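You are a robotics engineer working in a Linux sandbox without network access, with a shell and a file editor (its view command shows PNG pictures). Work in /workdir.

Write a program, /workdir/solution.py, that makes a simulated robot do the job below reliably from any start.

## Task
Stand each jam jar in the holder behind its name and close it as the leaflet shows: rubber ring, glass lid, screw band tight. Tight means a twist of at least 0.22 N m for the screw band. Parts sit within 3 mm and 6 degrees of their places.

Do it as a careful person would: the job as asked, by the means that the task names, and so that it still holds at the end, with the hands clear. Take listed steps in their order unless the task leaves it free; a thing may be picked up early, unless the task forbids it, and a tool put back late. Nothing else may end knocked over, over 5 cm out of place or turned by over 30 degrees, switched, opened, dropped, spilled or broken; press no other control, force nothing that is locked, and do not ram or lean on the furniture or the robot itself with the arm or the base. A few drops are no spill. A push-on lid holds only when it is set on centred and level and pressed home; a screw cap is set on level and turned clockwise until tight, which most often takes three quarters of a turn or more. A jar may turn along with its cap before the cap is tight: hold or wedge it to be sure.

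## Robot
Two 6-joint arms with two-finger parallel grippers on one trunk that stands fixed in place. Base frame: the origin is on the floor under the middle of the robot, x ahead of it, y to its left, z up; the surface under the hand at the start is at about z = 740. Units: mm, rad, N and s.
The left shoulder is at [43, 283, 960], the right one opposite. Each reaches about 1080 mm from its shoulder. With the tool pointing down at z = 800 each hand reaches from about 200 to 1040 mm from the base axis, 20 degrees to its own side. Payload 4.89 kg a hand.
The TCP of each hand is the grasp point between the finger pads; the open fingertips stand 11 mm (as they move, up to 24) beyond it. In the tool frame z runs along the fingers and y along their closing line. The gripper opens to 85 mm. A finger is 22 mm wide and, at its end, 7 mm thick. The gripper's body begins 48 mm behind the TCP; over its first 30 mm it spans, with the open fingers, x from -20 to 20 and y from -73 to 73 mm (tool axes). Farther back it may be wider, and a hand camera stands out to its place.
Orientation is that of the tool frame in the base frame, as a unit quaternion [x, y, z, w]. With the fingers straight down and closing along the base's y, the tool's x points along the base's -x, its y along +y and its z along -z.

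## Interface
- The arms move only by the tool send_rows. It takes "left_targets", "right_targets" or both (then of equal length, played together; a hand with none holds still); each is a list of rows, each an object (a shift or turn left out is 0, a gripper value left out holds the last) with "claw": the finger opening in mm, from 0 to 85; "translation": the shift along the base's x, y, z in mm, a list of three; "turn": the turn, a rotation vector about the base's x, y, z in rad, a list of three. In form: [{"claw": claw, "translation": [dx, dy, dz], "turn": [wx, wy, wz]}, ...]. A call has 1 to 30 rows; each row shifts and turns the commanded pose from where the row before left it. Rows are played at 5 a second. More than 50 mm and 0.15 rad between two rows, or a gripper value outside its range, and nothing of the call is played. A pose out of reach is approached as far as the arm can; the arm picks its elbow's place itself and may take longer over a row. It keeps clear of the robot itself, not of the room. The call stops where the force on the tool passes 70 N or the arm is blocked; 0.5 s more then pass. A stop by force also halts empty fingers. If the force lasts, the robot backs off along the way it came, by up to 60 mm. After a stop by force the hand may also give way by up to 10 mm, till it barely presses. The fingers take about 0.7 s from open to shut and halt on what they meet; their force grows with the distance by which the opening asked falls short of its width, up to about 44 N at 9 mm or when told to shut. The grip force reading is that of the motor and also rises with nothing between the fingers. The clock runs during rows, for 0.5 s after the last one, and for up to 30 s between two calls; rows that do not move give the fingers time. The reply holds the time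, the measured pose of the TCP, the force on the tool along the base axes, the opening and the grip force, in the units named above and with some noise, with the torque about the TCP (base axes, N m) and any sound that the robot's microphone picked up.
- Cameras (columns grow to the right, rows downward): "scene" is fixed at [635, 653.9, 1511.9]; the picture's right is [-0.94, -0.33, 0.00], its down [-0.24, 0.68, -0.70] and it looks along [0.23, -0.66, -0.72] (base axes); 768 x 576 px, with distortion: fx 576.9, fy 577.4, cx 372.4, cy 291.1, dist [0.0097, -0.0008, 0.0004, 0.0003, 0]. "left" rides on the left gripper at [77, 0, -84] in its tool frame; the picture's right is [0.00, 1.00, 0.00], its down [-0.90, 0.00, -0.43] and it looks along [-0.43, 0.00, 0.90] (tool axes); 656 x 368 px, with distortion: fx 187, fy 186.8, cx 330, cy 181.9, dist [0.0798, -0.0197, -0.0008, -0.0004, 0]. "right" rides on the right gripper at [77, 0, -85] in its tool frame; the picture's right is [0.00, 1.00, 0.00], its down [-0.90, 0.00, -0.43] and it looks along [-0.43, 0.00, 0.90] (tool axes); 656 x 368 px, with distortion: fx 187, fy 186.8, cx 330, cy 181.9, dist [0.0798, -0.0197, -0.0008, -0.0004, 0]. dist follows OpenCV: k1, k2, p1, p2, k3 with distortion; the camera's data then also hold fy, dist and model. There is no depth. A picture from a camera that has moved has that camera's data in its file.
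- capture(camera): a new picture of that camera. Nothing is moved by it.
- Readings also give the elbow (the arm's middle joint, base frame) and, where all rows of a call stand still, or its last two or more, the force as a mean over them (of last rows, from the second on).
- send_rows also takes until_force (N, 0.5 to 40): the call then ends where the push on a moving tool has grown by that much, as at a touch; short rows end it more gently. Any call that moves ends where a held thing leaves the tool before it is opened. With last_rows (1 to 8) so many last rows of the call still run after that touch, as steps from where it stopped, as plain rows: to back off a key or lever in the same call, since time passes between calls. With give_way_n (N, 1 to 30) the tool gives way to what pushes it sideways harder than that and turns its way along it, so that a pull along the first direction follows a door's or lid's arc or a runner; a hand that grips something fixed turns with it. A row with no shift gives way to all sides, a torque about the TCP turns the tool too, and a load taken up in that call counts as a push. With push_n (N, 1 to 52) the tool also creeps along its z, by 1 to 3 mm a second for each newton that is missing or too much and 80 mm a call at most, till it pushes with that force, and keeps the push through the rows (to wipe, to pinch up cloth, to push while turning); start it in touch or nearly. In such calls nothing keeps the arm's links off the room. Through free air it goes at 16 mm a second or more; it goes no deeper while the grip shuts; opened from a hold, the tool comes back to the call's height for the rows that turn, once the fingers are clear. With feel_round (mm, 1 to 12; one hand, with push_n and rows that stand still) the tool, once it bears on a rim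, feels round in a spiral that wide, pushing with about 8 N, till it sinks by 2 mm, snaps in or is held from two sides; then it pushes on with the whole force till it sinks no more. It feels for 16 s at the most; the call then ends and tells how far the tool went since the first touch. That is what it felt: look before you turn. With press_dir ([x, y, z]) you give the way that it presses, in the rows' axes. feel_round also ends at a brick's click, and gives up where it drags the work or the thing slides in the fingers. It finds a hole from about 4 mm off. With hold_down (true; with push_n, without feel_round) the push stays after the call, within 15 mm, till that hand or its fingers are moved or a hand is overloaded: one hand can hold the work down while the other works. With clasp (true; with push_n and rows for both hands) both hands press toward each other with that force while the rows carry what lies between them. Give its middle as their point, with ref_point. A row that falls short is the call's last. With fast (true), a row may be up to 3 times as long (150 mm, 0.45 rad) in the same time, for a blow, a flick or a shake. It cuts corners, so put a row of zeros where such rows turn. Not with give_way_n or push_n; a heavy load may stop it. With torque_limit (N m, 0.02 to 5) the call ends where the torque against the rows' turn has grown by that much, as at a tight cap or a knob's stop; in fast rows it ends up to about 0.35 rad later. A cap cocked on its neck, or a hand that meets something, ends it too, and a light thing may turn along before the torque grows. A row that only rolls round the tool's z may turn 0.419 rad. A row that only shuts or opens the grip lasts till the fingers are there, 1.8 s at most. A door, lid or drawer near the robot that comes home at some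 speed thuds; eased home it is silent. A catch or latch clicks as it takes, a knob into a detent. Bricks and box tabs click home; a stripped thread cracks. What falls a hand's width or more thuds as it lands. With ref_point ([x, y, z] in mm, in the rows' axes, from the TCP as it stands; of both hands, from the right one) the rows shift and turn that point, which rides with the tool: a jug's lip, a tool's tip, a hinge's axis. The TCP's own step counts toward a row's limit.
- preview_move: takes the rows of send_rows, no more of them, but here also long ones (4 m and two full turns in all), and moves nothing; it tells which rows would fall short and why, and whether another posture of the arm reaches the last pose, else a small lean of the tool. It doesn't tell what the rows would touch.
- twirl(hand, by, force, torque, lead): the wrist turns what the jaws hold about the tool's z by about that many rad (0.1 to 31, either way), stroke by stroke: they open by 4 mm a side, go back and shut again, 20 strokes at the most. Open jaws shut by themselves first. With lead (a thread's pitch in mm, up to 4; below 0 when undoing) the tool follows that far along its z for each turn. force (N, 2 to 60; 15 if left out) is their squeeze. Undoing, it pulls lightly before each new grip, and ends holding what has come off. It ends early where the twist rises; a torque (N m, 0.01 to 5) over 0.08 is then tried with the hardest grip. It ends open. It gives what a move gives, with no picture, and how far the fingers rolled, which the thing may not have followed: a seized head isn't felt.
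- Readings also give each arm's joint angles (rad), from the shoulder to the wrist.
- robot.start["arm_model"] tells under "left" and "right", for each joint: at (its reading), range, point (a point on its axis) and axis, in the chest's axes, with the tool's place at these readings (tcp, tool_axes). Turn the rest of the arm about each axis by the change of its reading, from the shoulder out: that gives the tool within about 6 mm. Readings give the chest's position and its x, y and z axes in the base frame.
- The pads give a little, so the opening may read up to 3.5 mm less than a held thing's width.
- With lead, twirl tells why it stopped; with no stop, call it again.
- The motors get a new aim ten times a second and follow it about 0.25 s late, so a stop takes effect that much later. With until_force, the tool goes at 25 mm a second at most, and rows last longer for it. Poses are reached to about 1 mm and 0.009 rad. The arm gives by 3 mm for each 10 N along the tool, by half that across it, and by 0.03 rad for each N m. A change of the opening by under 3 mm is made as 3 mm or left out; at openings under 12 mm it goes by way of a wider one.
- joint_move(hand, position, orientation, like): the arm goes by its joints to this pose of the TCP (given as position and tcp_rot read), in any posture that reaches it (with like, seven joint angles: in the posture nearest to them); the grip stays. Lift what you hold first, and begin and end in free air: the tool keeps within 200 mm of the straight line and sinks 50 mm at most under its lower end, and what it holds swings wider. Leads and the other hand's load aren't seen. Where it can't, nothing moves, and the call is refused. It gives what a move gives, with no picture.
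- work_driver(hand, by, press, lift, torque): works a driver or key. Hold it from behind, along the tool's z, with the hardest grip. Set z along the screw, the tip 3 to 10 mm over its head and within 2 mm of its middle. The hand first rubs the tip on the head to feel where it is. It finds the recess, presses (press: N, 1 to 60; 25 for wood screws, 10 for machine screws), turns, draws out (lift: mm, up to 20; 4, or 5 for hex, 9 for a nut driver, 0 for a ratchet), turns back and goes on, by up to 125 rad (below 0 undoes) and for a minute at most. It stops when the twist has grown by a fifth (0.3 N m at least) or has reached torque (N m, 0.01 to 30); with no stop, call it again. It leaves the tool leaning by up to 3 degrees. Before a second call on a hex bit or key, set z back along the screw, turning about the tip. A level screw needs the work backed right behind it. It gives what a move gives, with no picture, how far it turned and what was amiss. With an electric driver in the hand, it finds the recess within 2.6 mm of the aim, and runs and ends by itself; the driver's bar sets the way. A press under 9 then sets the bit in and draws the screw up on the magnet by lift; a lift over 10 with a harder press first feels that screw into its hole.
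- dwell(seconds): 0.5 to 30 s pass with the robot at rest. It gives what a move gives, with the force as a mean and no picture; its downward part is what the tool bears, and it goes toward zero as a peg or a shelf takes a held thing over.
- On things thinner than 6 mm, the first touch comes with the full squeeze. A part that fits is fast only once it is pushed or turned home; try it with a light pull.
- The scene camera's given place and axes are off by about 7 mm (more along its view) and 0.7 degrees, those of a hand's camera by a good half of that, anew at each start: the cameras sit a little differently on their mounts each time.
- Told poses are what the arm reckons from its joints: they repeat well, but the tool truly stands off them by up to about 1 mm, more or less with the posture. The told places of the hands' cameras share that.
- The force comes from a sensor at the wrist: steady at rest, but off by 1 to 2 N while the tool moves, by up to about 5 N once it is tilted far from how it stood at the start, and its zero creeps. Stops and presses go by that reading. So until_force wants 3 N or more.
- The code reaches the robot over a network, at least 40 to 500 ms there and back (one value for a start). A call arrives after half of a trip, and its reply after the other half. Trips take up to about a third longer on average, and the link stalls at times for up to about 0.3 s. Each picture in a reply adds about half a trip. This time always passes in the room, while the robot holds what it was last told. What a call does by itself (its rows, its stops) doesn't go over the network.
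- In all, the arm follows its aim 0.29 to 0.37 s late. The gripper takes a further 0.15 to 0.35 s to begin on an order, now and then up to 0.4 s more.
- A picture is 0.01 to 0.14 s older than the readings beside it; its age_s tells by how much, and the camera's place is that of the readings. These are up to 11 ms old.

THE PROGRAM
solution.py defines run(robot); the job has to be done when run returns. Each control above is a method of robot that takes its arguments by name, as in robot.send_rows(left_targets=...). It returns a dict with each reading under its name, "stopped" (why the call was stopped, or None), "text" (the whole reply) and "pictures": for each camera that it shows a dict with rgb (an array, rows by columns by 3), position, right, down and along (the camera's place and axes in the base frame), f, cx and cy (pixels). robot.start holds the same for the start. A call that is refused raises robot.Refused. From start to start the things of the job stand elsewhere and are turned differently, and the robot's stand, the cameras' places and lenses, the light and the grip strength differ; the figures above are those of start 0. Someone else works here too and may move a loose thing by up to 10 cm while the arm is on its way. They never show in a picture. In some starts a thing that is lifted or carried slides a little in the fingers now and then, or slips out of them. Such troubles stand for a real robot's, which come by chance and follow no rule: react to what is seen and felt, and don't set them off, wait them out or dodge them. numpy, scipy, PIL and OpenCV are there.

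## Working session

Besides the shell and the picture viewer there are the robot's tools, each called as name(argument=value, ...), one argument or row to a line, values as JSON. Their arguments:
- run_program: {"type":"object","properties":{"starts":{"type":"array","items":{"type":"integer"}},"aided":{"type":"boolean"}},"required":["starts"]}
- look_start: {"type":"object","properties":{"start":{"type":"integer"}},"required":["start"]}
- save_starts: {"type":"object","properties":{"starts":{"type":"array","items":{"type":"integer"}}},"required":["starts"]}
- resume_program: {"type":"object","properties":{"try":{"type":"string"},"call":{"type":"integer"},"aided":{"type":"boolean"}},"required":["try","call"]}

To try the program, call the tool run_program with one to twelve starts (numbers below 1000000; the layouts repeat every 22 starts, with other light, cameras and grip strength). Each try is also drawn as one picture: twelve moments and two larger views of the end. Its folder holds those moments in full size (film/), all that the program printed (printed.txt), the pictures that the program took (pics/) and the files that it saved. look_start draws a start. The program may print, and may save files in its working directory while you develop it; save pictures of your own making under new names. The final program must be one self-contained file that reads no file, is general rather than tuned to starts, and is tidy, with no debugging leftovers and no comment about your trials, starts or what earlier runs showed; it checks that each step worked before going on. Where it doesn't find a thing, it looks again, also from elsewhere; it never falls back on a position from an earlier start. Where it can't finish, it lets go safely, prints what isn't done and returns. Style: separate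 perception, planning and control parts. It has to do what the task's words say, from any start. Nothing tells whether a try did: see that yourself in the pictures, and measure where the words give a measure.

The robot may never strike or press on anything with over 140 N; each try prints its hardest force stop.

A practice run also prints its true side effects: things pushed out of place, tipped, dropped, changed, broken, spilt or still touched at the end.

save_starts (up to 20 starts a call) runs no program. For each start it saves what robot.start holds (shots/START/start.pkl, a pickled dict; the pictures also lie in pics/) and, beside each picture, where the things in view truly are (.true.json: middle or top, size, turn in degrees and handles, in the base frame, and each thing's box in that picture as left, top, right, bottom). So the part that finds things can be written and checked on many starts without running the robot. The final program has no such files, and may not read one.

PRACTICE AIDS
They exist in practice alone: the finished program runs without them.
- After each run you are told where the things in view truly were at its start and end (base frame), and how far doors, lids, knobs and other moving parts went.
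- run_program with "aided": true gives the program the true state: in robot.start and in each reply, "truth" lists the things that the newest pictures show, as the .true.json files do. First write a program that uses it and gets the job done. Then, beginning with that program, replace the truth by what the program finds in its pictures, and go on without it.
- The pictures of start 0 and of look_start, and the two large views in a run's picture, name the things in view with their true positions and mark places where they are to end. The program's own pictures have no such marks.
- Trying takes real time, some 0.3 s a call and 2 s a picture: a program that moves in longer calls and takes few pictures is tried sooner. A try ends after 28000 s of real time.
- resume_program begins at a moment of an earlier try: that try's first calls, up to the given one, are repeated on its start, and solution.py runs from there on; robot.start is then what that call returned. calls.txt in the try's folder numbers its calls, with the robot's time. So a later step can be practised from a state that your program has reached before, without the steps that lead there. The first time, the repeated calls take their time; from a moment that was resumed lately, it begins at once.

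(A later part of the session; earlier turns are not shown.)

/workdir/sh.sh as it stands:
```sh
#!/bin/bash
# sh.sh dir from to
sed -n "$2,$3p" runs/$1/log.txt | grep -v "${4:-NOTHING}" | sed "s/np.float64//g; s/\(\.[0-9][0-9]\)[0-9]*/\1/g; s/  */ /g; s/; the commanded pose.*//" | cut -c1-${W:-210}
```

```bash
cd /workdir; cat src/70_job.py; cat devhook.py exp10.py
```

```text
class Bench:
    """The holder: where it is, and how it is brought to the work place and back."""

    def __init__(self, arms):
        self.arms = arms
        self.holder = self.home = self.names = None
        self.mats = []
        self.stacks = [[] for _ in POCKETS]
        self.tight = set()

    @property
    def filled(self):
        return [index for index, stack in enumerate(self.stacks) if stack]

    @property
    def jars(self):
        return [Part(JAR, self.holder.pocket(index, JAR.seat)) for index in self.filled]

    @property
    def edges(self):
        """Points round the tops of the holder and the mats."""
        rim = Outline.rectangle((0, 0), HOLDER_SIZE, 6).at(self.holder.point(0, 0), self.holder.yaw)
        return [rim.points] + [Outline.rectangle((0, 0), MAT_SIZE, 6).at([x, y, MAT_TOP], yaw).points
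                               for x, y, yaw in self.mats]

    @property
    def at_work_place(self):
        return abs(self.holder.x - WORK_X) < 30 and abs(self.holder.y) < 80

    def is_loose(self, part):
        """Whether a part can lie where it was seen: beside the holder, or on it between the jars."""
        inside = box_distance(turned(part.position - self.holder.point(0, 0), -self.holder.yaw), HOLDER_SIZE)
        if not part.on_holder:
            return inside > 10
        return inside < 0 and all(distance(part.position, jar.position) > 40 for jar in self.jars)

    def confirm(self, index, parts):
        """Take note of the parts that a pocket was seen to hold; any surprise is a setback."""
        if parts != self.stacks[index]:
            self.stacks[index] = parts
            self.tight.discard(index)
            listed = ", ".join(kind.name for kind in parts) or "nothing"
            raise Setback(f"the pocket for {self.names[index]} now holds {listed}")

    def use(self, side):
        """This arm, once the other one is out of its way."""
        for arm in self.arms.values():
            if arm.side != side:
                arm.park()
        return self.arms[side]

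    def locate(self, arm):
        """Look for the holder from above, first where it was last seen."""
        stations = [(800, 40), (700, 0), (700, 150), (800, 170), (660, -120)]
        stations = [(x, y * arm.sign) for x, y in stations]
        if self.holder:
            stations.insert(0, (self.holder.x + 45, self.holder.y))
        rotation = hand_rotation(0, arm.hold.lean if arm.hold else 0)
        for x, y in stations:
            arm.go(reachable(arm.side, [x, y, 935], rotation), rotation, None if arm.hold else FULLY_OPEN)
            view = arm.look()
            holder = find_holder(view, self.filled)
            if holder:
                self.holder = holder if arm.mount is None else refine_holder(view, holder, self.filled)[0]
                self.home = self.home or self.holder
                return view
        raise Setback("the holder was not found")

    def survey_mats(self):
        """Look down into the gap on either side of the holder's place."""
        self.mats = []
        for side in ("left", "right"):
            arm = self.use(side)
            arm.go(reachable(side, [880, self.home.y + arm.sign * 170, 950], hand_rotation()),
                   hand_rotation(), FULLY_OPEN)
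            mat = find_mat(arm.look(), arm.sign)
            if mat is not None:
                self.mats.append(mat)

    def draw(self):
        """Draw the holder to the work place by the wall between its front pockets."""
        self.locate(self.use("left"))
        for _ in range(2):
            if self.at_work_place:
                return
            if not self.mats:
                self.survey_mats()
            arm = self.use("left" if self.holder.y > 30 else "right")
            self.locate(arm)
            wall = self.holder.point(-31, 0, MAT_TOP + 2)
            lean = least_lean(arm.side, [wall + up(25), wall + up(100)], self.holder.yaw)
            if lean is None:
                raise Setback("the holder is out of reach")
            rotation = hand_rotation(self.holder.yaw, lean)
            grasp = wall + up(tip_drop(32, lean)) - turned([20 * math.sin(lean), 0, 0], self.holder.yaw)
            arm.go(grasp + up(35), rotation, 58)
            if arm.feel(grasp, 10) and arm.position[2] > grasp[2] + 5:
                raise Setback("the fingers missed the holder's pockets")
            arm.grip(0)
            if arm.opening > 25:
                for x, y, _ in plan_draw(self.holder, self.mats):
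                    if arm.feel(grasp + [x - self.holder.x, y - self.holder.y, 0], 35, 1.5 * SLIDE):
                        break
                self.holder = Holder(*(arm.position - grasp)[:2] + [self.holder.x, self.holder.y], self.holder.yaw)
            arm.grip(58)
            self.locate(arm)
        raise Setback("the holder did not come to the work place")

    def calibrate(self, side):
        """Find how this hand's camera sits on its mount, and read the holder's names."""
        arm, views = self.use(side), []
        self.locate(arm)
        for degrees, aside, height in ((0, 50, 850), (0, -50, 850), (0, 0, 905), (75, 0, 850), (130, 0, 850),
                                       (-80, 0, 850)):
            rotation = hand_rotation(self.holder.yaw + arm.sign * math.radians(degrees))
            station = self.holder.point(0, 0, height) + turned([50, aside, 0], yaw_of(rotation))
            arm.move(reachable(side, station, rotation), rotation, FULLY_OPEN)
            views.append(arm.look())
        mount, holder, share = calibrate(views, self.holder)
        if share < 0.8:
            raise Setback(f"the {side} camera's pictures of the holder do not agree")
        arm.mount, self.holder, self.names = mount, holder, read_names(views[2], holder)

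    def push(self, arm, face, end):
        """Push the holder with the open fingertips to a pose (x, y, yaw), along its axis turned by face."""
        def hand(pose, gap):
            back = (HOLDER_SIZE[1 if face else 0] + FINGER_WIDTH) / 2 + gap
            middle = np.r_[pose[:2], MAT_TOP + 3 + fingertip(FULLY_OPEN)]
            return middle - turned([back, 0, 0], pose[2] + face), hand_rotation(pose[2] + face)

        start = np.array([self.holder.x, self.holder.y, self.holder.yaw])
        end = start + (end - start) / math.ceil(distance(start, end) / 140)
        position, rotation = hand(start, 10)
        arm.go(np.r_[position[:2], CLEAR + 15], rotation, FULLY_OPEN)
        if arm.feel(position, 8):
            raise Setback("the fingers met something beside the holder")
        if not arm.travel(*hand(end, 0), step=SLIDE, until_force=30):
            self.holder = Holder(*end)
        arm.travel(arm.aim - turned([16, 0, 0], arm.yaw), step=10.0)

    def sweep(self, arm):
        """Run the shut fingers along the jars and the holder, to lay flat what has fallen and leans there."""
        self.locate(arm)
        for start, end, turn in plan_sweep(self.holder):
            arm.go(np.r_[start[:2], CLEAR + 27], hand_rotation(self.holder.yaw + arm.sign * turn), 0)
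            if not arm.feel(start):
                arm.feel(end, 6)
            arm.rise()

    def give_back(self):
        """Push the holder back to where it stood."""
        self.survey_mats()
        arm = self.use("left" if self.home.y > 30 else "right")
        for _ in range(6):
            self.locate(arm)
            if (distance(self.holder.point(0, 0), self.home.point(0, 0)) < 32
                    and abs(self.holder.yaw - self.home.yaw) < 0.25):
                return
            self.push(arm, *plan_return(self.holder, self.home, self.mats))
        raise Setback("the holder did not go back to its place")


class Job:
    """The steps of the leaflet."""

    def __init__(self, robot):
        self.arms = {side: Arm(robot, side) for side in SIDES}
        self.bench = Bench(self.arms)
        self.taken = {}         # for each kind, the last one taken, with a place and a yaw to set it down
        self.tried = []         # the parts that were reached for

    # ---- taking parts

    def misses(self, part):
        """How often a part was reached for at this place before."""
        return sum(other.kind is part.kind and distance(part.position, other.position) < 20
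                   for other in self.tried)

    def search(self, arm, kind):
        """The loose parts of this kind, and all else that may be in the fingers' way."""
        stations = [(x, arm.sign * y) for x, y in ((900, 270), (760, 270), (880, 440), (760, 60), (700, -120))]
        stations.insert(2, self.bench.holder.point(10, 0)[:2] + [CAMERA_OFFSET, 0])
        for x, y in stations:
            arm.go(reachable(arm.side, [x, y, 950], hand_rotation()), hand_rotation(), FULLY_OPEN)
            view = arm.look()
            parts = [part for part in find_parts(view, kind, kind.rests)
                     if self.bench.is_loose(part) and (part.share > 0.7 or self.misses(part) < 2)]
            if parts:
                return parts, self.bench.jars + (find_parts(view, BAND, BAND.rests[:1]) if kind is LID else [])
        if kind is not JAR:
            for index in self.bench.filled:
                self.look_into(arm, index)
            self.bench.sweep(arm)
        raise Setback(f"no {kind.name} was found")

    def choose(self, arm, kind):
        """The part of this kind that is easiest to take, measured from close by, and a grasp for it."""
        parts, others = self.search(arm, kind)

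        def grasps_for(part):
            rims = [rim_of(other) for other in parts + others if distance(other.position, part.position) > 20]
            return plan_grasps(arm.side, part, np.vstack(rims + self.bench.edges))

        part = max(parts, key=lambda part: max([grasp.merit for grasp in grasps_for(part)], default=-99)
                   + 20 * part.share - 8 * self.misses(part))
        earlier = self.misses(part)
        self.tried.append(part)
        yaw = (0.0, 0.8, -0.8)[earlier % 3]
        station = part.position + turned([CAMERA_OFFSET * part.on_holder, 0, kind.height + 53], yaw)
        if any(distance(station, jar.position) < 130 for jar in self.bench.jars):
            station[2] = max(station[2], CLEAR + arm.overhang)
        arm.go(reachable(arm.side, station, hand_rotation(yaw)), hand_rotation(yaw))
        view = arm.look()
        part = measure_closely(view, part) or measure_nearby(view, part)
        grasps = grasps_for(part) if part else []
        if not grasps:
            raise Setback(f"a {kind.name} cannot be taken where it was seen")
        return part, grasps[earlier % len(grasps)]

    def fetch(self, arm, kind):
        """Pick up a part of this kind."""
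        part, grasp = self.choose(arm, kind)
        rotation, lightly = hand_rotation(grasp.yaw, grasp.lean), grasp.width == RING.width and kind is RING
        top = part.position[2] + kind.height + part.slope * kind.radius
        over = np.r_[grasp.position[:2], top + 8 + tip_drop(grasp.width)]
        arm.move(np.r_[over[:2], max(arm.aim[2] - 15 * (not part.on_holder), over[2])], rotation, grasp.opening)
        if arm.aim[2] > over[2] + 15 and arm.feel(over, 7):
            raise Setback(f"the fingers met something above a {kind.name}")
        arm.settle(over, rotation, 0.6)
        if arm.feel(grasp.position, 7) and arm.position[2] > grasp.position[2] + 2:
            raise Setback(f"the fingers met something beside a {kind.name}")
        if lightly:
            arm.pinch_lightly(grasp.width)
        else:
            arm.grip(max(grasp.width - 8, 0))
        if abs(arm.opening - grasp.width) > 3.5:
            raise Setback(f"the fingers did not close on a {kind.name}")
        offset = turned(part.position - arm.position, -grasp.yaw)
        offset[1] *= grasp.width < kind.width
        arm.hold, self.taken[kind] = Hold(kind, offset, grasp.lean, grasp.width), replace(part, yaw=grasp.yaw)
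        arm.move(arm.aim + up(24), step=4.0 if lightly else 12.0)
        if part.slope:
            self.taken[kind] = Part(kind, np.array([WORK_X - 10, self.bench.holder.y + arm.sign * 175, TABLE]))
            raise Setback(f"a leaning {kind.name} has to be laid flat first")
        arm.check_hold()

    def put_back(self, arm):
        """Set down what is held. A ring that is not seen in the fingers may still hang there askew."""
        taken, held = self.taken[arm.hold.kind], arm.still_holds()
        place, yaw = taken.position, taken.yaw
        if held or arm.hold.kind is RING:
            arm.rise()
            above = np.r_[place[:2], arm.aim[2]] - turned([*arm.hold.offset[:2], 0], yaw)
            place = place + reachable(arm.side, above, hand_rotation(yaw, arm.hold.lean)) - above
            arm.hover(place + up(14), yaw)
        if held:
            arm.feel(arm.aim - up(14), 4, 2)
        arm.release(arm.hold.width)

    # ---- setting parts in their places

    def look_into(self, arm, index, turn=0.0):
        """A picture from straight above a pocket and the middle of its jar, wherever the holder now is."""
        bench, stack = self.bench, self.bench.stacks[index]
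        for aside in (0, 0, 20, -20):
            rotation = hand_rotation(bench.holder.yaw + turn, arm.hold.lean if arm.hold else 0)
            station = (bench.holder.pocket(index, CLEAR + arm.overhang)
                       + turned([CAMERA_OFFSET, aside, 0], yaw_of(rotation)))
            arm.go(reachable(arm.side, station, rotation), rotation)
            view, middle = arm.look(), bench.holder.pocket(index)[:2]
            if arm.hold:
                arm.check_hold(view)
            if not stack:
                holder, share = refine_holder(view, bench.holder, bench.filled)
                if share > 0.5 and distance(holder.pocket(index), middle) < 4:
                    bench.holder = holder
                    return view, holder.pocket(index)[:2]
            elif seen := read_pocket(view, middle, stack, bench.names[index]):
                bench.confirm(index, seen[0])
                return view, seen[1]
            elif pocket_is_empty(view, bench.holder, index):
                bench.confirm(index, [])
            bench.locate(arm)
        raise Setback("the place for a part was not seen")

    def lower(self, arm, force, slack, search):
        """Lower the held part to its seat, feeling round for the way in if it stops short."""
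        kind = arm.hold.kind
        floor = kind.seat - arm.hold.offset[2] - 4
        arm.sink(force, floor)
        if arm.underside[2] > kind.seat + slack:
            arm.press(force + 4, 2, feel_round=search)
            arm.sink(force, floor)
        if not arm.rests_between(kind.seat - 2.4, kind.seat + 2.4):
            raise Setback(f"a {kind.name} did not go down to its seat")

    def leave(self, arm, index):
        """Let go of the held part, which now belongs to this pocket."""
        self.bench.stacks[index].append(arm.hold.kind)
        arm.release(arm.hold.width)

    def stand_jar(self, arm, _):
        """Stand the held jar behind its name, its label to the front."""
        arm.rise()
        view = arm.look()
        arm.check_hold(view)
        flavour, label_ahead = read_jar(view, arm.hold, self.taken[JAR].jam)
        index, turn = self.bench.names.index(flavour), 0 if label_ahead else arm.sign * math.pi / 2
        if self.bench.stacks[index]:
            raise Setback(f"a second jar looks like {flavour}")
        _, middle = self.look_into(arm, index, turn)
        arm.hover(np.r_[middle, HOLDER_TOP + 3], self.bench.holder.yaw + turn)
        self.lower(arm, 5, 2.4, 3)
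        self.leave(arm, index)
        self.look_into(arm, index)

    def lay_ring(self, arm, index):
        """Lay the held ring round the jar's mouth."""
        _, middle = self.look_into(arm, index)
        tips = -fingertip(arm.opening) - arm.hold.offset[2]
        arm.hover(np.r_[middle, RING.seat + max(5, 3 - tips)], arm.yaw)
        arm.sink(4, RING.seat - 2 + fingertip(arm.opening))
        if arm.position[2] - fingertip(arm.opening) > RING.seat + 4.5:
            raise Setback("the fingers did not get down to the jar's rim")
        self.leave(arm, index)
        self.centre_ring(arm, index)

    def centre_ring(self, arm, index):
        """Shut the fingers on the jar's neck, which lines up a ring that sticks out, until it is centred."""
        for _ in range(3):
            view, middle = self.look_into(arm, index)
            off = ring_offset(view, middle)
            if np.linalg.norm(off) < 0.7:
                return
            rotation = hand_rotation(wrap(math.atan2(off[1], off[0]) + math.pi / 2, math.pi))
            position = np.r_[middle, RING.seat - 4 + fingertip(RING.width)]
            arm.move(np.r_[middle, arm.aim[2]], rotation, min(RING.width + 12 + 2 * np.linalg.norm(off), 78))
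            arm.settle(position + up(14), rotation, 0.6)
            if not arm.feel(position):
                arm.grip(RING.width - 3)
                arm.release(RING.width)

    def lay_lid(self, arm, index):
        """Set the held lid with its plug into the jar's mouth."""
        view, middle = self.look_into(arm, index)
        if np.linalg.norm(ring_offset(view, middle)) > 2:
            self.put_back(arm)
            self.centre_ring(arm, index)
            raise Setback("a ring had shifted on its jar")
        arm.hover(np.r_[middle, LID.seat + 8], arm.yaw)
        self.lower(arm, 4, 1.0, 2.5)
        self.leave(arm, index)
        self.look_into(arm, index)

    def start_band(self, arm, index):
        """Set the held band over the lid and turn it onto its thread."""
        _, middle = self.look_into(arm, index)
        arm.hover(np.r_[middle, LID.seat + LID.height + 3], STROKE)
        floor = BAND.seat - arm.hold.offset[2]
        arm.sink(4, floor)
        if arm.underside[2] > BAND.seat + 7:
            arm.press(8, 2, feel_round=2)
            arm.sink(4, floor)
        if not arm.rests_between(BAND.seat + 1, BAND.seat + 13):
            raise Setback("a band did not go over its lid")
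        if arm.screw(-2 * STROKE, 4, TWIST) or not arm.rests_between(BAND.seat - 2, BAND.seat + 6.5):
            arm.screw(STROKE + 0.3 - arm.yaw, 1, 2 * TWIST)
            raise Setback("a band did not take its thread")
        self.leave(arm, index)

    def reach_round(self, index, yaw):
        """Bring the open fingers down round the lid or band on a jar; returns the arm that is there."""
        kind = self.bench.stacks[index][-1]
        arm = self.bench.use(kind.side)
        _, middle = self.look_into(arm, index)
        arm.move(np.r_[middle, arm.aim[2]], hand_rotation(yaw), kind.width + 11)
        arm.settle(np.r_[middle, CLEAR + fingertip(arm.opening) - 2], hand_rotation(yaw), 0.6)
        if arm.feel(np.r_[middle, kind.seat + kind.pinch + 2 * (kind is BAND) + fingertip(kind.width)]):
            raise Setback(f"the fingers met something beside a {kind.name}")
        return arm

    def take_off(self, index):
        """Take the lid or band off a jar on which a part is missing below it."""
        kind = self.bench.stacks[index][-1]
        arm = self.reach_round(index, -STROKE if kind is BAND else 0.0)
        arm.grip(kind.width - 8)
        if kind is BAND:
            arm.screw(2 * STROKE + 0.3, 1, 2 * TWIST)
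        self.bench.stacks[index].pop()
        arm.hold = Hold(kind, up(-kind.pinch - fingertip(kind.width)), 0.0, kind.width)
        arm.rise()
        self.put_back(arm)

    def tighten(self, index):
        """Turn a band stroke by stroke until it resists a fresh stroke at once with the full twist."""
        arm = self.reach_round(index, STROKE)
        position, rotation = arm.aim, arm.aim_rotation
        for _ in range(6):
            arm.grip(BAND.width - 9)
            tight = arm.screw(-2 * STROKE, 4, TWIST) and arm.yaw > STROKE - 0.6
            arm.release(BAND.width)
            if tight:
                self.bench.tight.add(index)
                return
            arm.settle(position, rotation, 0.6)
        raise Setback("a band did not get tight")

    # ---- the order of work

    def attempt(self, step, *arguments, tries=TRIES):
        """Do a step, trying again after a setback; tells whether it is done."""
        for _ in range(tries):
            try:
                step(*arguments)
                return True
            except Setback as setback:
                print(f"Setback: {setback}.")
                self.free_hands()
        return False

    def free_hands(self):
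        """Set down what is held and draw back."""
        for arm in self.arms.values():
            try:
                if arm.hold:
                    self.put_back(arm)
                elif arm.position[2] < CLEAR:
                    arm.grip(arm.opening + 11 if arm.squeeze > 2 else arm.opening)
                arm.rise()
            except Setback as setback:
                print(f"Setback: {setback}.")

    def add(self, kind, index):
        arm = self.bench.use(kind.side)
        if not arm.hold:
            self.fetch(arm, kind)
        {JAR: self.stand_jar, RING: self.lay_ring, LID: self.lay_lid, BAND: self.start_band}[kind](arm, index)

    def next_step(self, index):
        bench, stack = self.bench, self.bench.stacks[index]
        if not bench.at_work_place and min(bench.filled, default=2) >= 2:
            return (bench.draw,)
        if stack != list(KINDS[:len(stack)]):
            return self.take_off, index
        return (self.tighten, index) if BAND in stack else (self.add, KINDS[len(stack)], index)

    def fill(self):
        """Add the parts in the leaflet's order: first all jars, then all rings, lids and bands."""
        setbacks = Counter()
        while due := [(len(stack), index) for index, stack in enumerate(self.bench.stacks)
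                      if index not in self.bench.tight and setbacks[len(stack), index] < TRIES]:
            level, index = max(due) if max(due)[0] == len(KINDS) else min(due)
            setbacks[level, index] += not self.attempt(*self.next_step(index), tries=1)

    def inspect(self):
        """Look whether the closed jars are all still in their pockets."""
        for index in sorted(self.bench.tight):
            self.look_into(self.bench.use(BAND.side), index)

    def run(self):
        bench = self.bench
        if self.attempt(bench.draw) and all(self.attempt(bench.calibrate, side) for side in ("right", "left")):
            self.fill()
            if not self.attempt(self.inspect, tries=1):
                self.fill()
        returned = bench.home is None or self.attempt(bench.give_back)
        for arm in self.arms.values():
            self.attempt(arm.park)
        undone = [f"{name}: no {kind.name}" for name, stack in zip(bench.names or FLAVOURS, bench.stacks)
                  for kind in KINDS if kind not in stack]
        undone += [f"{bench.names[index]}: band not tight" for index, stack in enumerate(bench.stacks)
                   if BAND in stack and index not in bench.tight]
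        undone += [] if returned else ["the holder is not back in its place"]
        print("Not done: " + "; ".join(undone) if undone else "All four jars stand closed behind their names.")


def run(robot):
    Job(robot).run()

# ---- development logging
import pickle as _pk, contextlib as _cl, traceback as _tb
np.set_printoptions(precision=2,suppress=True,linewidth=220)
_N=[0];_LOG=[None]
def log(*a):
    if _LOG[0] is None: _LOG[0]=open('log.txt','w')
    print(*a,file=_LOG[0],flush=True)
class _Proxy:
    def __init__(s,r): s._r=r;s.start=r.start;s.Refused=r.Refused;s.state=r.start;s.truth=r.start.get('truth')
    def __getattr__(s,name):
        f=getattr(s._r,name)
        def call(**kw):
            import sys
            rep=f(**kw);_N[0]+=1
            if rep.get('truth'): s.truth=rep['truth']
            fr=sys._getframe(1);st=[]
            while fr and len(st)<5: st.append(fr.f_code.co_name);fr=fr.f_back
            st=[x for x in st if x not in('play','travel','<lambda>','_inner','attempt')][:3]
            if name=='capture':
                r=dict(rep);r['state']={k:v for k,v in s.state.items() if k not in('pictures','truth','text','arm_model')}
                me=sys._getframe(1).f_locals.get('self');r['mount']=getattr(me,'mount',None);r['by']=st
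                _pk.dump(r,open(f'p{_N[0]}.pkl','wb'));log(f'#{_N[0]} pic',kw['camera'],'<'.join(st))
            elif 't' in rep:
                s.state=rep;h=kw.get('hand') or ('left' if 'left_targets' in kw else 'right' if 'right_targets' in kw else getattr(sys._getframe(1).f_locals.get('self'),'side','left'))
                e=Rotation.from_quat(rep[h+'_tcp_rot'])*Rotation.from_quat([0,1,0,0]).inv()
                txt=' '.join(x for x in rep['text'].split('\n') if not x.startswith(('stops so far','left_','right_','chest','t:','left joints','right joints')))
                log(f'#{_N[0]} t{rep["t"]}',h[0],'<'.join(st),rep[h+'_position'],np.round(e.as_euler('ZYX',degrees=True),1).tolist(),'F',rep[h+'_wrist_force'],'Mz',rep[h+'_moment'][2],'w',rep[h+'_grip_width'],rep[h+'_finger_force'],txt.replace('the force on the tool changed by as much as was asked; the commanded pose now lies on the row\'s line, as far along as the tool got','TOUCH'))
            return rep
        return call
_inner=run
def run(robot):
    try: _inner(_Proxy(robot))
    except Exception:
        log(_tb.format_exc());raise
_ROB=[None]
_KEY={'jar':'jam jar','rubber ring':'ring','glass lid':'lid','screw band':'band'}
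_MID={'jar':31,'rubber ring':2,'glass lid':1,'screw band':10}
def _true(kind,pos):
    T=[t for t in (_ROB[0].truth or []) if _KEY[kind.name] in t['name']]
    if not T: return ''
    t=min(T,key=lambda t:np.linalg.norm(np.array(t['centre'])-up(_MID[kind.name])-pos))
    return f"| true-est {np.array(t['centre'])-up(_MID[kind.name])-pos} tilt {t['tilt']} yaw {t['yaw']} {t['name'][:5]}"
def _th(h):
    T=[t for t in (_ROB[0].truth or []) if 'holder' in t['name']]
    return f"H({h.x:.1f},{h.y:.1f},{math.degrees(h.yaw):.1f})"+(f" true {T[0]['centre'][:2]} {T[0]['yaw']+90}" if T else '') if h else 'None'
def _spy(name,fmt,callers=None):
    f=globals()[name]
    def g(*a,**k):
        import sys
        r=f(*a,**k)
        if callers is None or sys._getframe(1).f_code.co_name in callers: log('  =',name,fmt(r,*a))
        return r
    globals()[name]=g
_pf=lambda p,*a: f"{p.kind.name} {p.position} sh {p.share:.2f} yaw {math.degrees(p.yaw):.0f} slope {math.degrees(p.slope):.0f} {_true(p.kind,p.position)}" if p else 'None'
_spy('measure_closely',_pf);_spy('read_pocket',lambda r,v,m,st,f:f"{[k.name[-4:] for k in r[0]]} {r[1]} {_true(r[0][-1],np.r_[r[1],r[0][-1].seat])}" if r else 'None');_spy('ring_offset',lambda r,*a:str(r));_spy('pocket_is_empty',lambda r,*a:str(r))
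_spy('measure_hold',lambda r,v,h:f"{h.kind.name} off {r.offset} d {r.offset-h.offset} lean {math.degrees(r.lean):.1f} dl {math.degrees(r.lean-h.lean):.1f} {_true(h.kind,v.tool.position+turned(r.offset,yaw_of(v.tool.rotation)))}" if r else 'None')
_spy('find_holder',lambda r,*a:_th(r));_spy('refine_holder',lambda r,*a:f"{_th(r[0])} sh {r[1]:.2f}",('look_into','locate'))
_spy('calibrate',lambda r,*a:f"{np.degrees(r[0][:3])} {r[0][3:]} {_th(r[1])} sh {r[2]:.2f}")
_spy('find_parts',lambda r,v,k,*a:k.name+' '+' '.join(f"{p.position.round()}{p.share:.2f}" for p in r))
for _n in('read_jar','read_names','find_mat','plan_draw','plan_return'): _spy(_n,lambda r,*a:str(r))
_print=print
def print(*a,**k):
    if 'file' not in k: log('!!',*a)
    _print(*a,**k)
def run(robot):
    _ROB[0]=_Proxy(robot)
    try: _inner(_ROB[0])
    except Exception:
        log(_tb.format_exc());_print('CRASH',_tb.format_exc()[-200:])

# experiment: drop each ring once at a random point of its carry; stop after the rings
import random as _rnd
_R=_rnd.Random(); _PLAN={'left':4,'at':None}
_move0=Arm.move
def _move(self,position=None,rotation=None,opening=None,step=45.0):
    import sys
    names=[];fr=sys._getframe(1)
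    while fr: names.append(fr.f_code.co_name);fr=fr.f_back
    if self.hold and self.hold.kind is RING and self.hold.width>20 and _PLAN['left'] and 'lay_ring' in names and 'put_back' not in names and position is not None:
        if _PLAN['at'] is None: _PLAN['at']=_R.choice(['go','go','hover'])
        if names[0]==_PLAN['at']:
            u=_R.uniform(0.45,1) if names[0]=='go' else _R.uniform(0,.9)
            _move0(self,self.aim+u*(np.array(position)-self.aim),rotation,None,step)
            log('@@ drop at',self.underside);self.grip(50);self.grip(42);_PLAN['left']-=1;_PLAN['at']=None
    return _move0(self,position,rotation,opening,step)
Arm.move=_move
def _run(self):
    b=self.bench
    _R.seed(int(self.arms['left'].position.sum()*10))
    if self.attempt(b.draw) and self.attempt(b.calibrate,'left'):
        setbacks=Counter()
        while due:=[(len(s),i) for i,s in enumerate(b.stacks) if len(s)<2 and setbacks[len(s),i]<5]:
            level,index=min(due)
            setbacks[level,index]+=not self.attempt(*self.next_step(index),tries=1)
        for i in range(4): self.attempt(self.centre_ring,self.arms['left'],i,tries=1)
        self.attempt(b.locate,self.arms['left'])
        log('@@ end',[len(s) for s in b.stacks],[(t['centre'],t['tilt']) for t in _ROB[0].truth if 'ring' in t['name']])
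Job.run=_run
```

```bash
cd /workdir; grep -n -i "force on the tool\|70 N\|blocked\|stopped" runs/033_start17/log.txt | grep -v TOUCH | cut -c1-260 | head; echo; grep -n '!!\|@@' runs/033_start17/log.txt | cut -c1-160; cat runs/033_start17/printed.txt | tail -8 | cut -c1-400
```

```text
464:#371 t624.2 l feel<sweep<search [756.7, -32.0, 798.4] [91.5, 0.1, -0.2] F [-0.8, -1.4, 1.3] Mz 0.01 w 6.5 1.7 stopped in row 5 (left hand): the force on the tool passed its limit at 70 N (the readings are from after the stop); the commanded pose is now the

232:@@ drop at [780.26 -27.54 846.75]
238:!! Setback: a rubber ring slipped out of the fingers.
275:@@ drop at [794.46  38.49 847.18]
281:!! Setback: a rubber ring slipped out of the fingers.
315:@@ drop at [779.4   31.76 846.47]
321:!! Setback: a rubber ring slipped out of the fingers.
363:@@ drop at [762.63 -10.28 846.45]
369:!! Setback: a rubber ring slipped out of the fingers.
389:!! Setback: the fingers met something beside a rubber ring.
411:!! Setback: the fingers met something beside a rubber ring.
424:!! Setback: the fingers met something beside a rubber ring.
472:!! Setback: the left hand did not arrive (it fell short).
536:!! Setback: the fingers met something beside a rubber ring.
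610:!! Setback: the left hand did not arrive (it fell short).
722:!! Setback: the left hand did not arrive (it fell short).
743:!! Setback: the fingers did not close on a rubber ring.
763:!! Setback: the fingers met something beside a rubber ring.
785:!! Setback: a leaning rubber ring has to be laid flat first.
887:@@ end [1, 2, 2, 2] [([673.0, 9.0, 814.0], 180), ([790.0, 52.0, 759.0], 115), ([753.0, 11.0, 814.0], 180), ([756.0, -71.0, 814.0], 180)]
Setback: the fingers met something beside a rubber ring.
Setback: the left hand did not arrive (it fell short).
Setback: the fingers met something beside a rubber ring.
Setback: the left hand did not arrive (it fell short).
Setback: the left hand did not arrive (it fell short).
Setback: the fingers did not close on a rubber ring.
Setback: the fingers met something beside a rubber ring.
Setback: a leaning rubber ring has to be laid flat first.
```

```bash
cd /workdir; W=330 ./sh.sh 033_start17 436 473; cat runs/033_start17/calls.txt | sed -n 369,373p | cut -c1-400
```

```text
#352 t590.5 l move<_move<go [880.7, 439.6, 949.6] [0.3, 0.0, -0.2] F [-0.4, -0.9, -0.3] Mz -0.01 w 85.3 0.0 
#353 pic left look<search<choose
 = find_parts rubber ring 
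#354 t594.2 l move<_move<go [759.8, 59.2, 949.2] [0.3, 0.0, -0.1] F [-0.2, -0.2, 0.4] Mz -0.01 w 85.3 0.0 
#355 pic left look<search<choose
 = find_parts rubber ring [826. 69. 760.]0.65 [776. -42. 760.]0.60
#356 t597.1 l move<_move<go [699.6, -120.9, 949.5] [-0.1, 0.0, 0.0] F [-1.1, -0.2, 0.0] Mz -0.01 w 85.3 0.1 
#357 pic left look<search<choose
 = find_parts rubber ring [824. 62. 760.]0.60
#358 t599.7 l move<_move<go [752.4, -70.8, 849.9] [1.4, 0.2, 0.1] F [-0.7, -0.2, 0.5] Mz 0.0 w 85.3 0.1 
#359 pic left look<look_into<search
 = read_pocket ['jar'] [675.47 -73.15] | true-est [-0.47 -0.85 0. ] tilt 0 yaw -88.0 goose
#360 t601.5 l move<_move<go [750.7, 10.8, 850.7] [1.4, 0.2, 0.0] F [-0.2, 0.1, 0.4] Mz 0.0 w 85.3 0.0 
#361 pic left look<look_into<search
 = read_pocket ['jar'] [672.68 9.28] | true-est [ 0.32 -0.28 0. ] tilt 0 yaw 92.0 plum 
#362 t603.6 l move<_move<go [824.6, -64.1, 850.6] [1.5, -0.2, -0.1] F [-0.3, -0.1, -0.1] Mz 0.0 w 85.3 0.1 
#363 pic left look<look_into<search
 = read_pocket ['jar'] [756.38 -71.11] | true-est [-0.38 -0.89 0. ] tilt 0 yaw -89.0 apric
#364 t605.6 l move<_move<go [830.1, 13.8, 850.2] [1.5, -0.3, -0.2] F [-1.0, 0.3, 0.3] Mz -0.01 w 85.3 0.1 
#365 pic left look<look_into<search
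 = read_pocket ['jar'] [752.86 11.83] | true-est [ 0.14 -0.83 0. ] tilt 0 yaw 92.0 straw
#366 t607.6 l move<_move<go [749.6, -31.9, 935.5] [0.5, 0.2, 0.1] F [-1.1, -0.2, 0.4] Mz -0.01 w 85.3 0.1 
#367 pic left look<locate<sweep
 = find_holder H(704.6,-31.8,1.6) true [705.0, -32.0] 2.0
 = refine_holder H(704.5,-31.8,1.6) true [705.0, -32.0] 2.0 sh 0.92
#368 t612.0 l move<_move<go [599.8, -35.2, 864.5] [91.5, 0.1, -0.2] F [0.6, 0.4, 0.2] Mz -0.01 w 0.0 27.3 
#369 t616.0 l feel<sweep<search [599.4, -35.3, 795.8] [91.5, 0.1, -0.1] F [-0.4, -0.5, 0.4] Mz 0.0 w 0.0 27.5 
#370 t622.7 l feel<sweep<search [743.4, -31.9, 796.1] [91.5, 0.1, -0.1] F [-1.2, -0.8, -0.2] Mz 0.0 w 0.0 27.6 
#371 t624.2 l feel<sweep<search [756.7, -32.0, 798.4] [91.5, 0.1, -0.2] F [-0.8, -1.4, 1.3] Mz 0.01 w 6.5 1.7 stopped in row 5 (left hand): the force on the tool passed its limit at 70 N (the readings are from after the stop)
#372 t626.0 l move<_move<rise [756.5, -31.8, 862.6] [91.5, 0.1, -0.2] F [-0.4, -0.5, 0.2] Mz -0.01 w 0.0 0.1 
#373 t628.0 l move<_move<go [602.2, -113.8, 862.8] [91.5, 0.2, 0.0] F [-0.5, 0.0, -0.3] Mz 0.0 w 0.0 0.1 
#374 t632.0 l feel<sweep<search [602.4, -114.0, 795.0] [91.5, 0.1, 0.1] F [-0.7, -0.3, 0.2] Mz 0.02 w 0.0 0.1 
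#375 t638.7 l feel<sweep<search [749.6, -110.6, 795.7] [91.5, 0.1, 0.1] F [-1.2, 0.2, 0.2] Mz -0.01 w 0.0 0.1 
#376 t642.3 l feel<sweep<search [811.8, -108.8, 795.8] [91.5, 0.1, 0.1] F [-0.9, -0.6, -0.5] Mz 0.0 w 0.0 0.0 
#377 t643.6 l move<_move<rise [810.8, -108.3, 840.7] [91.5, 0.2, 0.0] F [-0.5, 0.0, 0.3] Mz 0.01 w 0.0 0.2 left hand out of reach, approached as far as the arm can: row 3 (row 3: joint 3 at its end (1 is at the shoulder); short by 12.0 mm and 0.0 rad)
#378 t644.6 l move<_move<rise [810.2, -107.0, 853.5] [91.5, 0.3, -0.2] F [0.2, -0.3, -0.6] Mz -0.02 w 0.0 0.0 left hand out of reach, approached as far as the arm can: row 1 (row 1: joint 3 at its end (1 is at the shoulder); short by 11.0 mm and 0.0 rad)
!! Setback: the left hand did not arrive (it fell short).
#379 t645.9 l move<_move<rise [809.5, -106.7, 863.6] [91.5, 0.4, -0.2] F [-0.6, -0.4, 0.7] Mz 0.0 w 0.0 0.0 
369 616.0 s send_rows
370 622.7 s send_rows
371 624.2 s send_rows
372 626.0 s send_rows
373 628.0 s send_rows
```

```bash
cd /workdir; ./sh.sh 033_start14 190 260 | awk '{print}' | sed 's/\[[^]]*\] \[[^]]*\] F \[[^]]*\] Mz [-0-9.]*//' | cut -c1-120 | grep -v "w 4[67]\." | head -60
```

```text
#149 pic left look<search<choose
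 = find_parts rubber ring [821. 393. 760.]1.00 [847. 155. 760.]1.00 [839. 234. 760.]1.00 [830. 314. 760.]1.00 [745. -2. 
#150 t296.4 l move<_move<go  w 85.1 0.0 
#151 t298.1 l move<_move<go  w 85.1 0.0 
#152 pic left look<choose<fetch
 = measure_closely rubber ring [821.33 393.4 760. ] sh 0.97 yaw 0 slope 0 | true-est [ 0.67 -1.4 0. ] tilt 0 yaw -84.0 r
#153 t300.6 l move<_move<fetch  w 56.3 0.1 
#154 t302.0 l move<_move<settle  w 56.3 0.0 
#155 t304.1 l feel<fetch<add  w 56.3 0.1 
#156 t305.8 l grip<pinch_lightly<fetch  w 42.5 0.2 
#158 t309.3 l grip<pinch_lightly<fetch  w 42.0 2.5 
#160 t312.6 l grip<pinch_lightly<fetch  w 42.0 0.3 
#162 t316.0 l grip<pinch_lightly<fetch  w 42.0 0.2 
#164 t319.3 l grip<pinch_lightly<fetch  w 42.0 0.0 
#166 t322.7 l grip<pinch_lightly<fetch  w 40.7 0.0 
#168 t326.0 l grip<pinch_lightly<fetch  w 40.7 0.0 
#170 t329.4 l grip<pinch_lightly<fetch  w 40.7 0.1 
#172 t332.7 l grip<pinch_lightly<fetch  w 40.7 0.1 
#174 t336.2 l grip<pinch_lightly<fetch  w 40.7 0.1 
#176 t339.7 l grip<pinch_lightly<fetch  w 40.7 0.1 
#178 t343.2 l grip<pinch_lightly<fetch  w 40.7 0.1 
#180 t346.4 l grip<pinch_lightly<fetch  w 40.0 0.0 
#182 t350.0 l grip<pinch_lightly<fetch  w 40.0 0.0 
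#184 t353.4 l grip<pinch_lightly<fetch  w 40.0 0.1 
#186 t356.6 l grip<pinch_lightly<fetch  w 40.0 0.1 
#188 t360.1 l grip<pinch_lightly<fetch  w 40.0 0.1 
#190 t363.6 l grip<pinch_lightly<fetch  w 40.0 0.1 
#192 t366.7 l grip<pinch_lightly<fetch  w 40.0 0.1 
#194 t370.3 l grip<pinch_lightly<fetch  w 38.7 0.1 
#196 t373.8 l grip<pinch_lightly<fetch  w 38.7 0.1 
#198 t377.1 l grip<pinch_lightly<fetch  w 38.7 0.1 
#200 t380.4 l grip<pinch_lightly<fetch  w 38.7 0.0 
#202 t383.9 l grip<pinch_lightly<fetch  w 38.7 0.1 
#204 t387.4 l grip<pinch_lightly<fetch  w 38.7 0.0 
#206 t391.3 l grip<pinch_lightly<fetch  w 38.1 0.0 
#208 t394.5 l grip<pinch_lightly<fetch  w 38.1 0.0 
#210 t397.9 l grip<pinch_lightly<fetch  w 38.1 0.1 
#212 t401.2 l grip<pinch_lightly<fetch  w 38.1 0.1 
#214 t404.7 l grip<pinch_lightly<fetch  w 38.1 0.0 
!! Setback: the fingers found no light grip.
```

```bash
cd /workdir; W=200 ./sh.sh 033_start5 356 400 "move<_move\|settle"; grep -n '!!\|@@' runs/033_start5/log.txt | cut -c1-160
```

```text
#294 t479.4 l grip<_move<hover [682.0, -44.3, 862.0] [-2.6, -0.3, 0.1] F [0.0, -0.3, -0.2] Mz -0.04 w 42.0 0.0 
#298 t485.5 l press<sink<lay_ring [662.2, -43.7, 832.0] [-2.7, -0.1, -0.1] F [0.5, -1.0, 2.4] Mz -0.03 w 42.5 1.9 
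#299 t487.1 l grip<release<leave [662.1, -43.6, 831.2] [-2.7, -0.1, -0.1] F [-0.1, -0.4, 0.0] Mz -0.02 w 53.2 0.1 
#302 pic left look<look_into<centre_ring
 = read_pocket ['jar'] [662.51 -43.46] | true-est [-0.51 0.46 0. ] tilt 0 yaw -91.0 goose
!! Setback: the pocket for gooseberry now holds jar.
#304 pic left look<search<choose
 = find_parts rubber ring [807. 184. 760.]0.83
#307 pic left look<choose<fetch
 = measure_closely rubber ring [805.42 179.69 761.38] sh 0.72 yaw 44 slope 8 | true-est [-0.42 0.31 -1.38] tilt 0 yaw -107.0 rubbe
#310 t503.9 l feel<fetch<add [814.2, 194.0, 788.3] [-31.2, -0.2, 0.3] F [-0.5, -0.4, -0.1] Mz -0.02 w 24.0 0.0 
#311 t505.8 l grip<fetch<add [814.3, 194.1, 788.4] [-31.2, -0.2, 0.3] F [-0.5, -0.5, -0.1] Mz -0.02 w 7.5 44.5 
!! Setback: a leaning rubber ring has to be laid flat first.
#313 pic left look<still_holds<put_back
 = measure_hold rubber ring off [ 0.22 -16.76 -24.56] d [0.35 0.17 2.47] lean 0.0 dl 0.0 | true-est [ 0.4 0.44 -0.44] tilt 0 yaw -106.0 rubbe
#319 t519.6 l feel<put_back<free_hands [674.9, 188.1, 764.7] [-0.1, 0.1, 0.1] F [-0.3, -0.3, -0.2] Mz -0.01 w 7.5 45.0 
#320 t521.2 l grip<release<put_back [674.9, 188.1, 764.7] [-0.1, 0.1, 0.1] F [-0.2, -0.5, 0.1] Mz -0.01 w 18.5 0.0 
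#323 pic left look<search<choose
 = find_parts rubber ring [804. 178. 760.]1.00
#326 pic left look<choose<fetch
 = measure_closely rubber ring [804.64 177.87 760. ] sh 0.99 yaw 0 slope 0 | true-est [0.36 0.13 0. ] tilt 0 yaw -106.0 rubbe
#330 t537.8 l feel<fetch<add [804.2, 177.8, 775.7] [-15.3, 0.2, -0.0] F [-0.9, -0.5, -0.1] Mz -0.02 w 56.0 0.0 
228:@@ drop at [808.59 184.85 845.68]
234:!! Setback: a rubber ring slipped out of the fingers.
298:@@ drop at [694.76 -44.94 845.02]
311:!! Setback: the pocket for gooseberry now holds jar.
354:@@ drop at [681.85 -44.36 845.98]
366:!! Setback: the pocket for gooseberry now holds jar.
379:!! Setback: a leaning rubber ring has to be laid flat first.
409:@@ drop at [770.73  60.51 845.98]
415:!! Setback: a rubber ring slipped out of the fingers.
546:!! Setback: no rubber ring was found.
630:!! Setback: no rubber ring was found.
760:!! Setback: no rubber ring was found.
843:!! Setback: no rubber ring was found.
926:@@ end [1, 2, 2, 2] [([666.0, 39.0, 814.0], 0), ([723.0, -72.0, 789.0], 115), ([747.0, 37.0, 814.0], 180), ([742.0, -47.0, 814.0], 0)]
```

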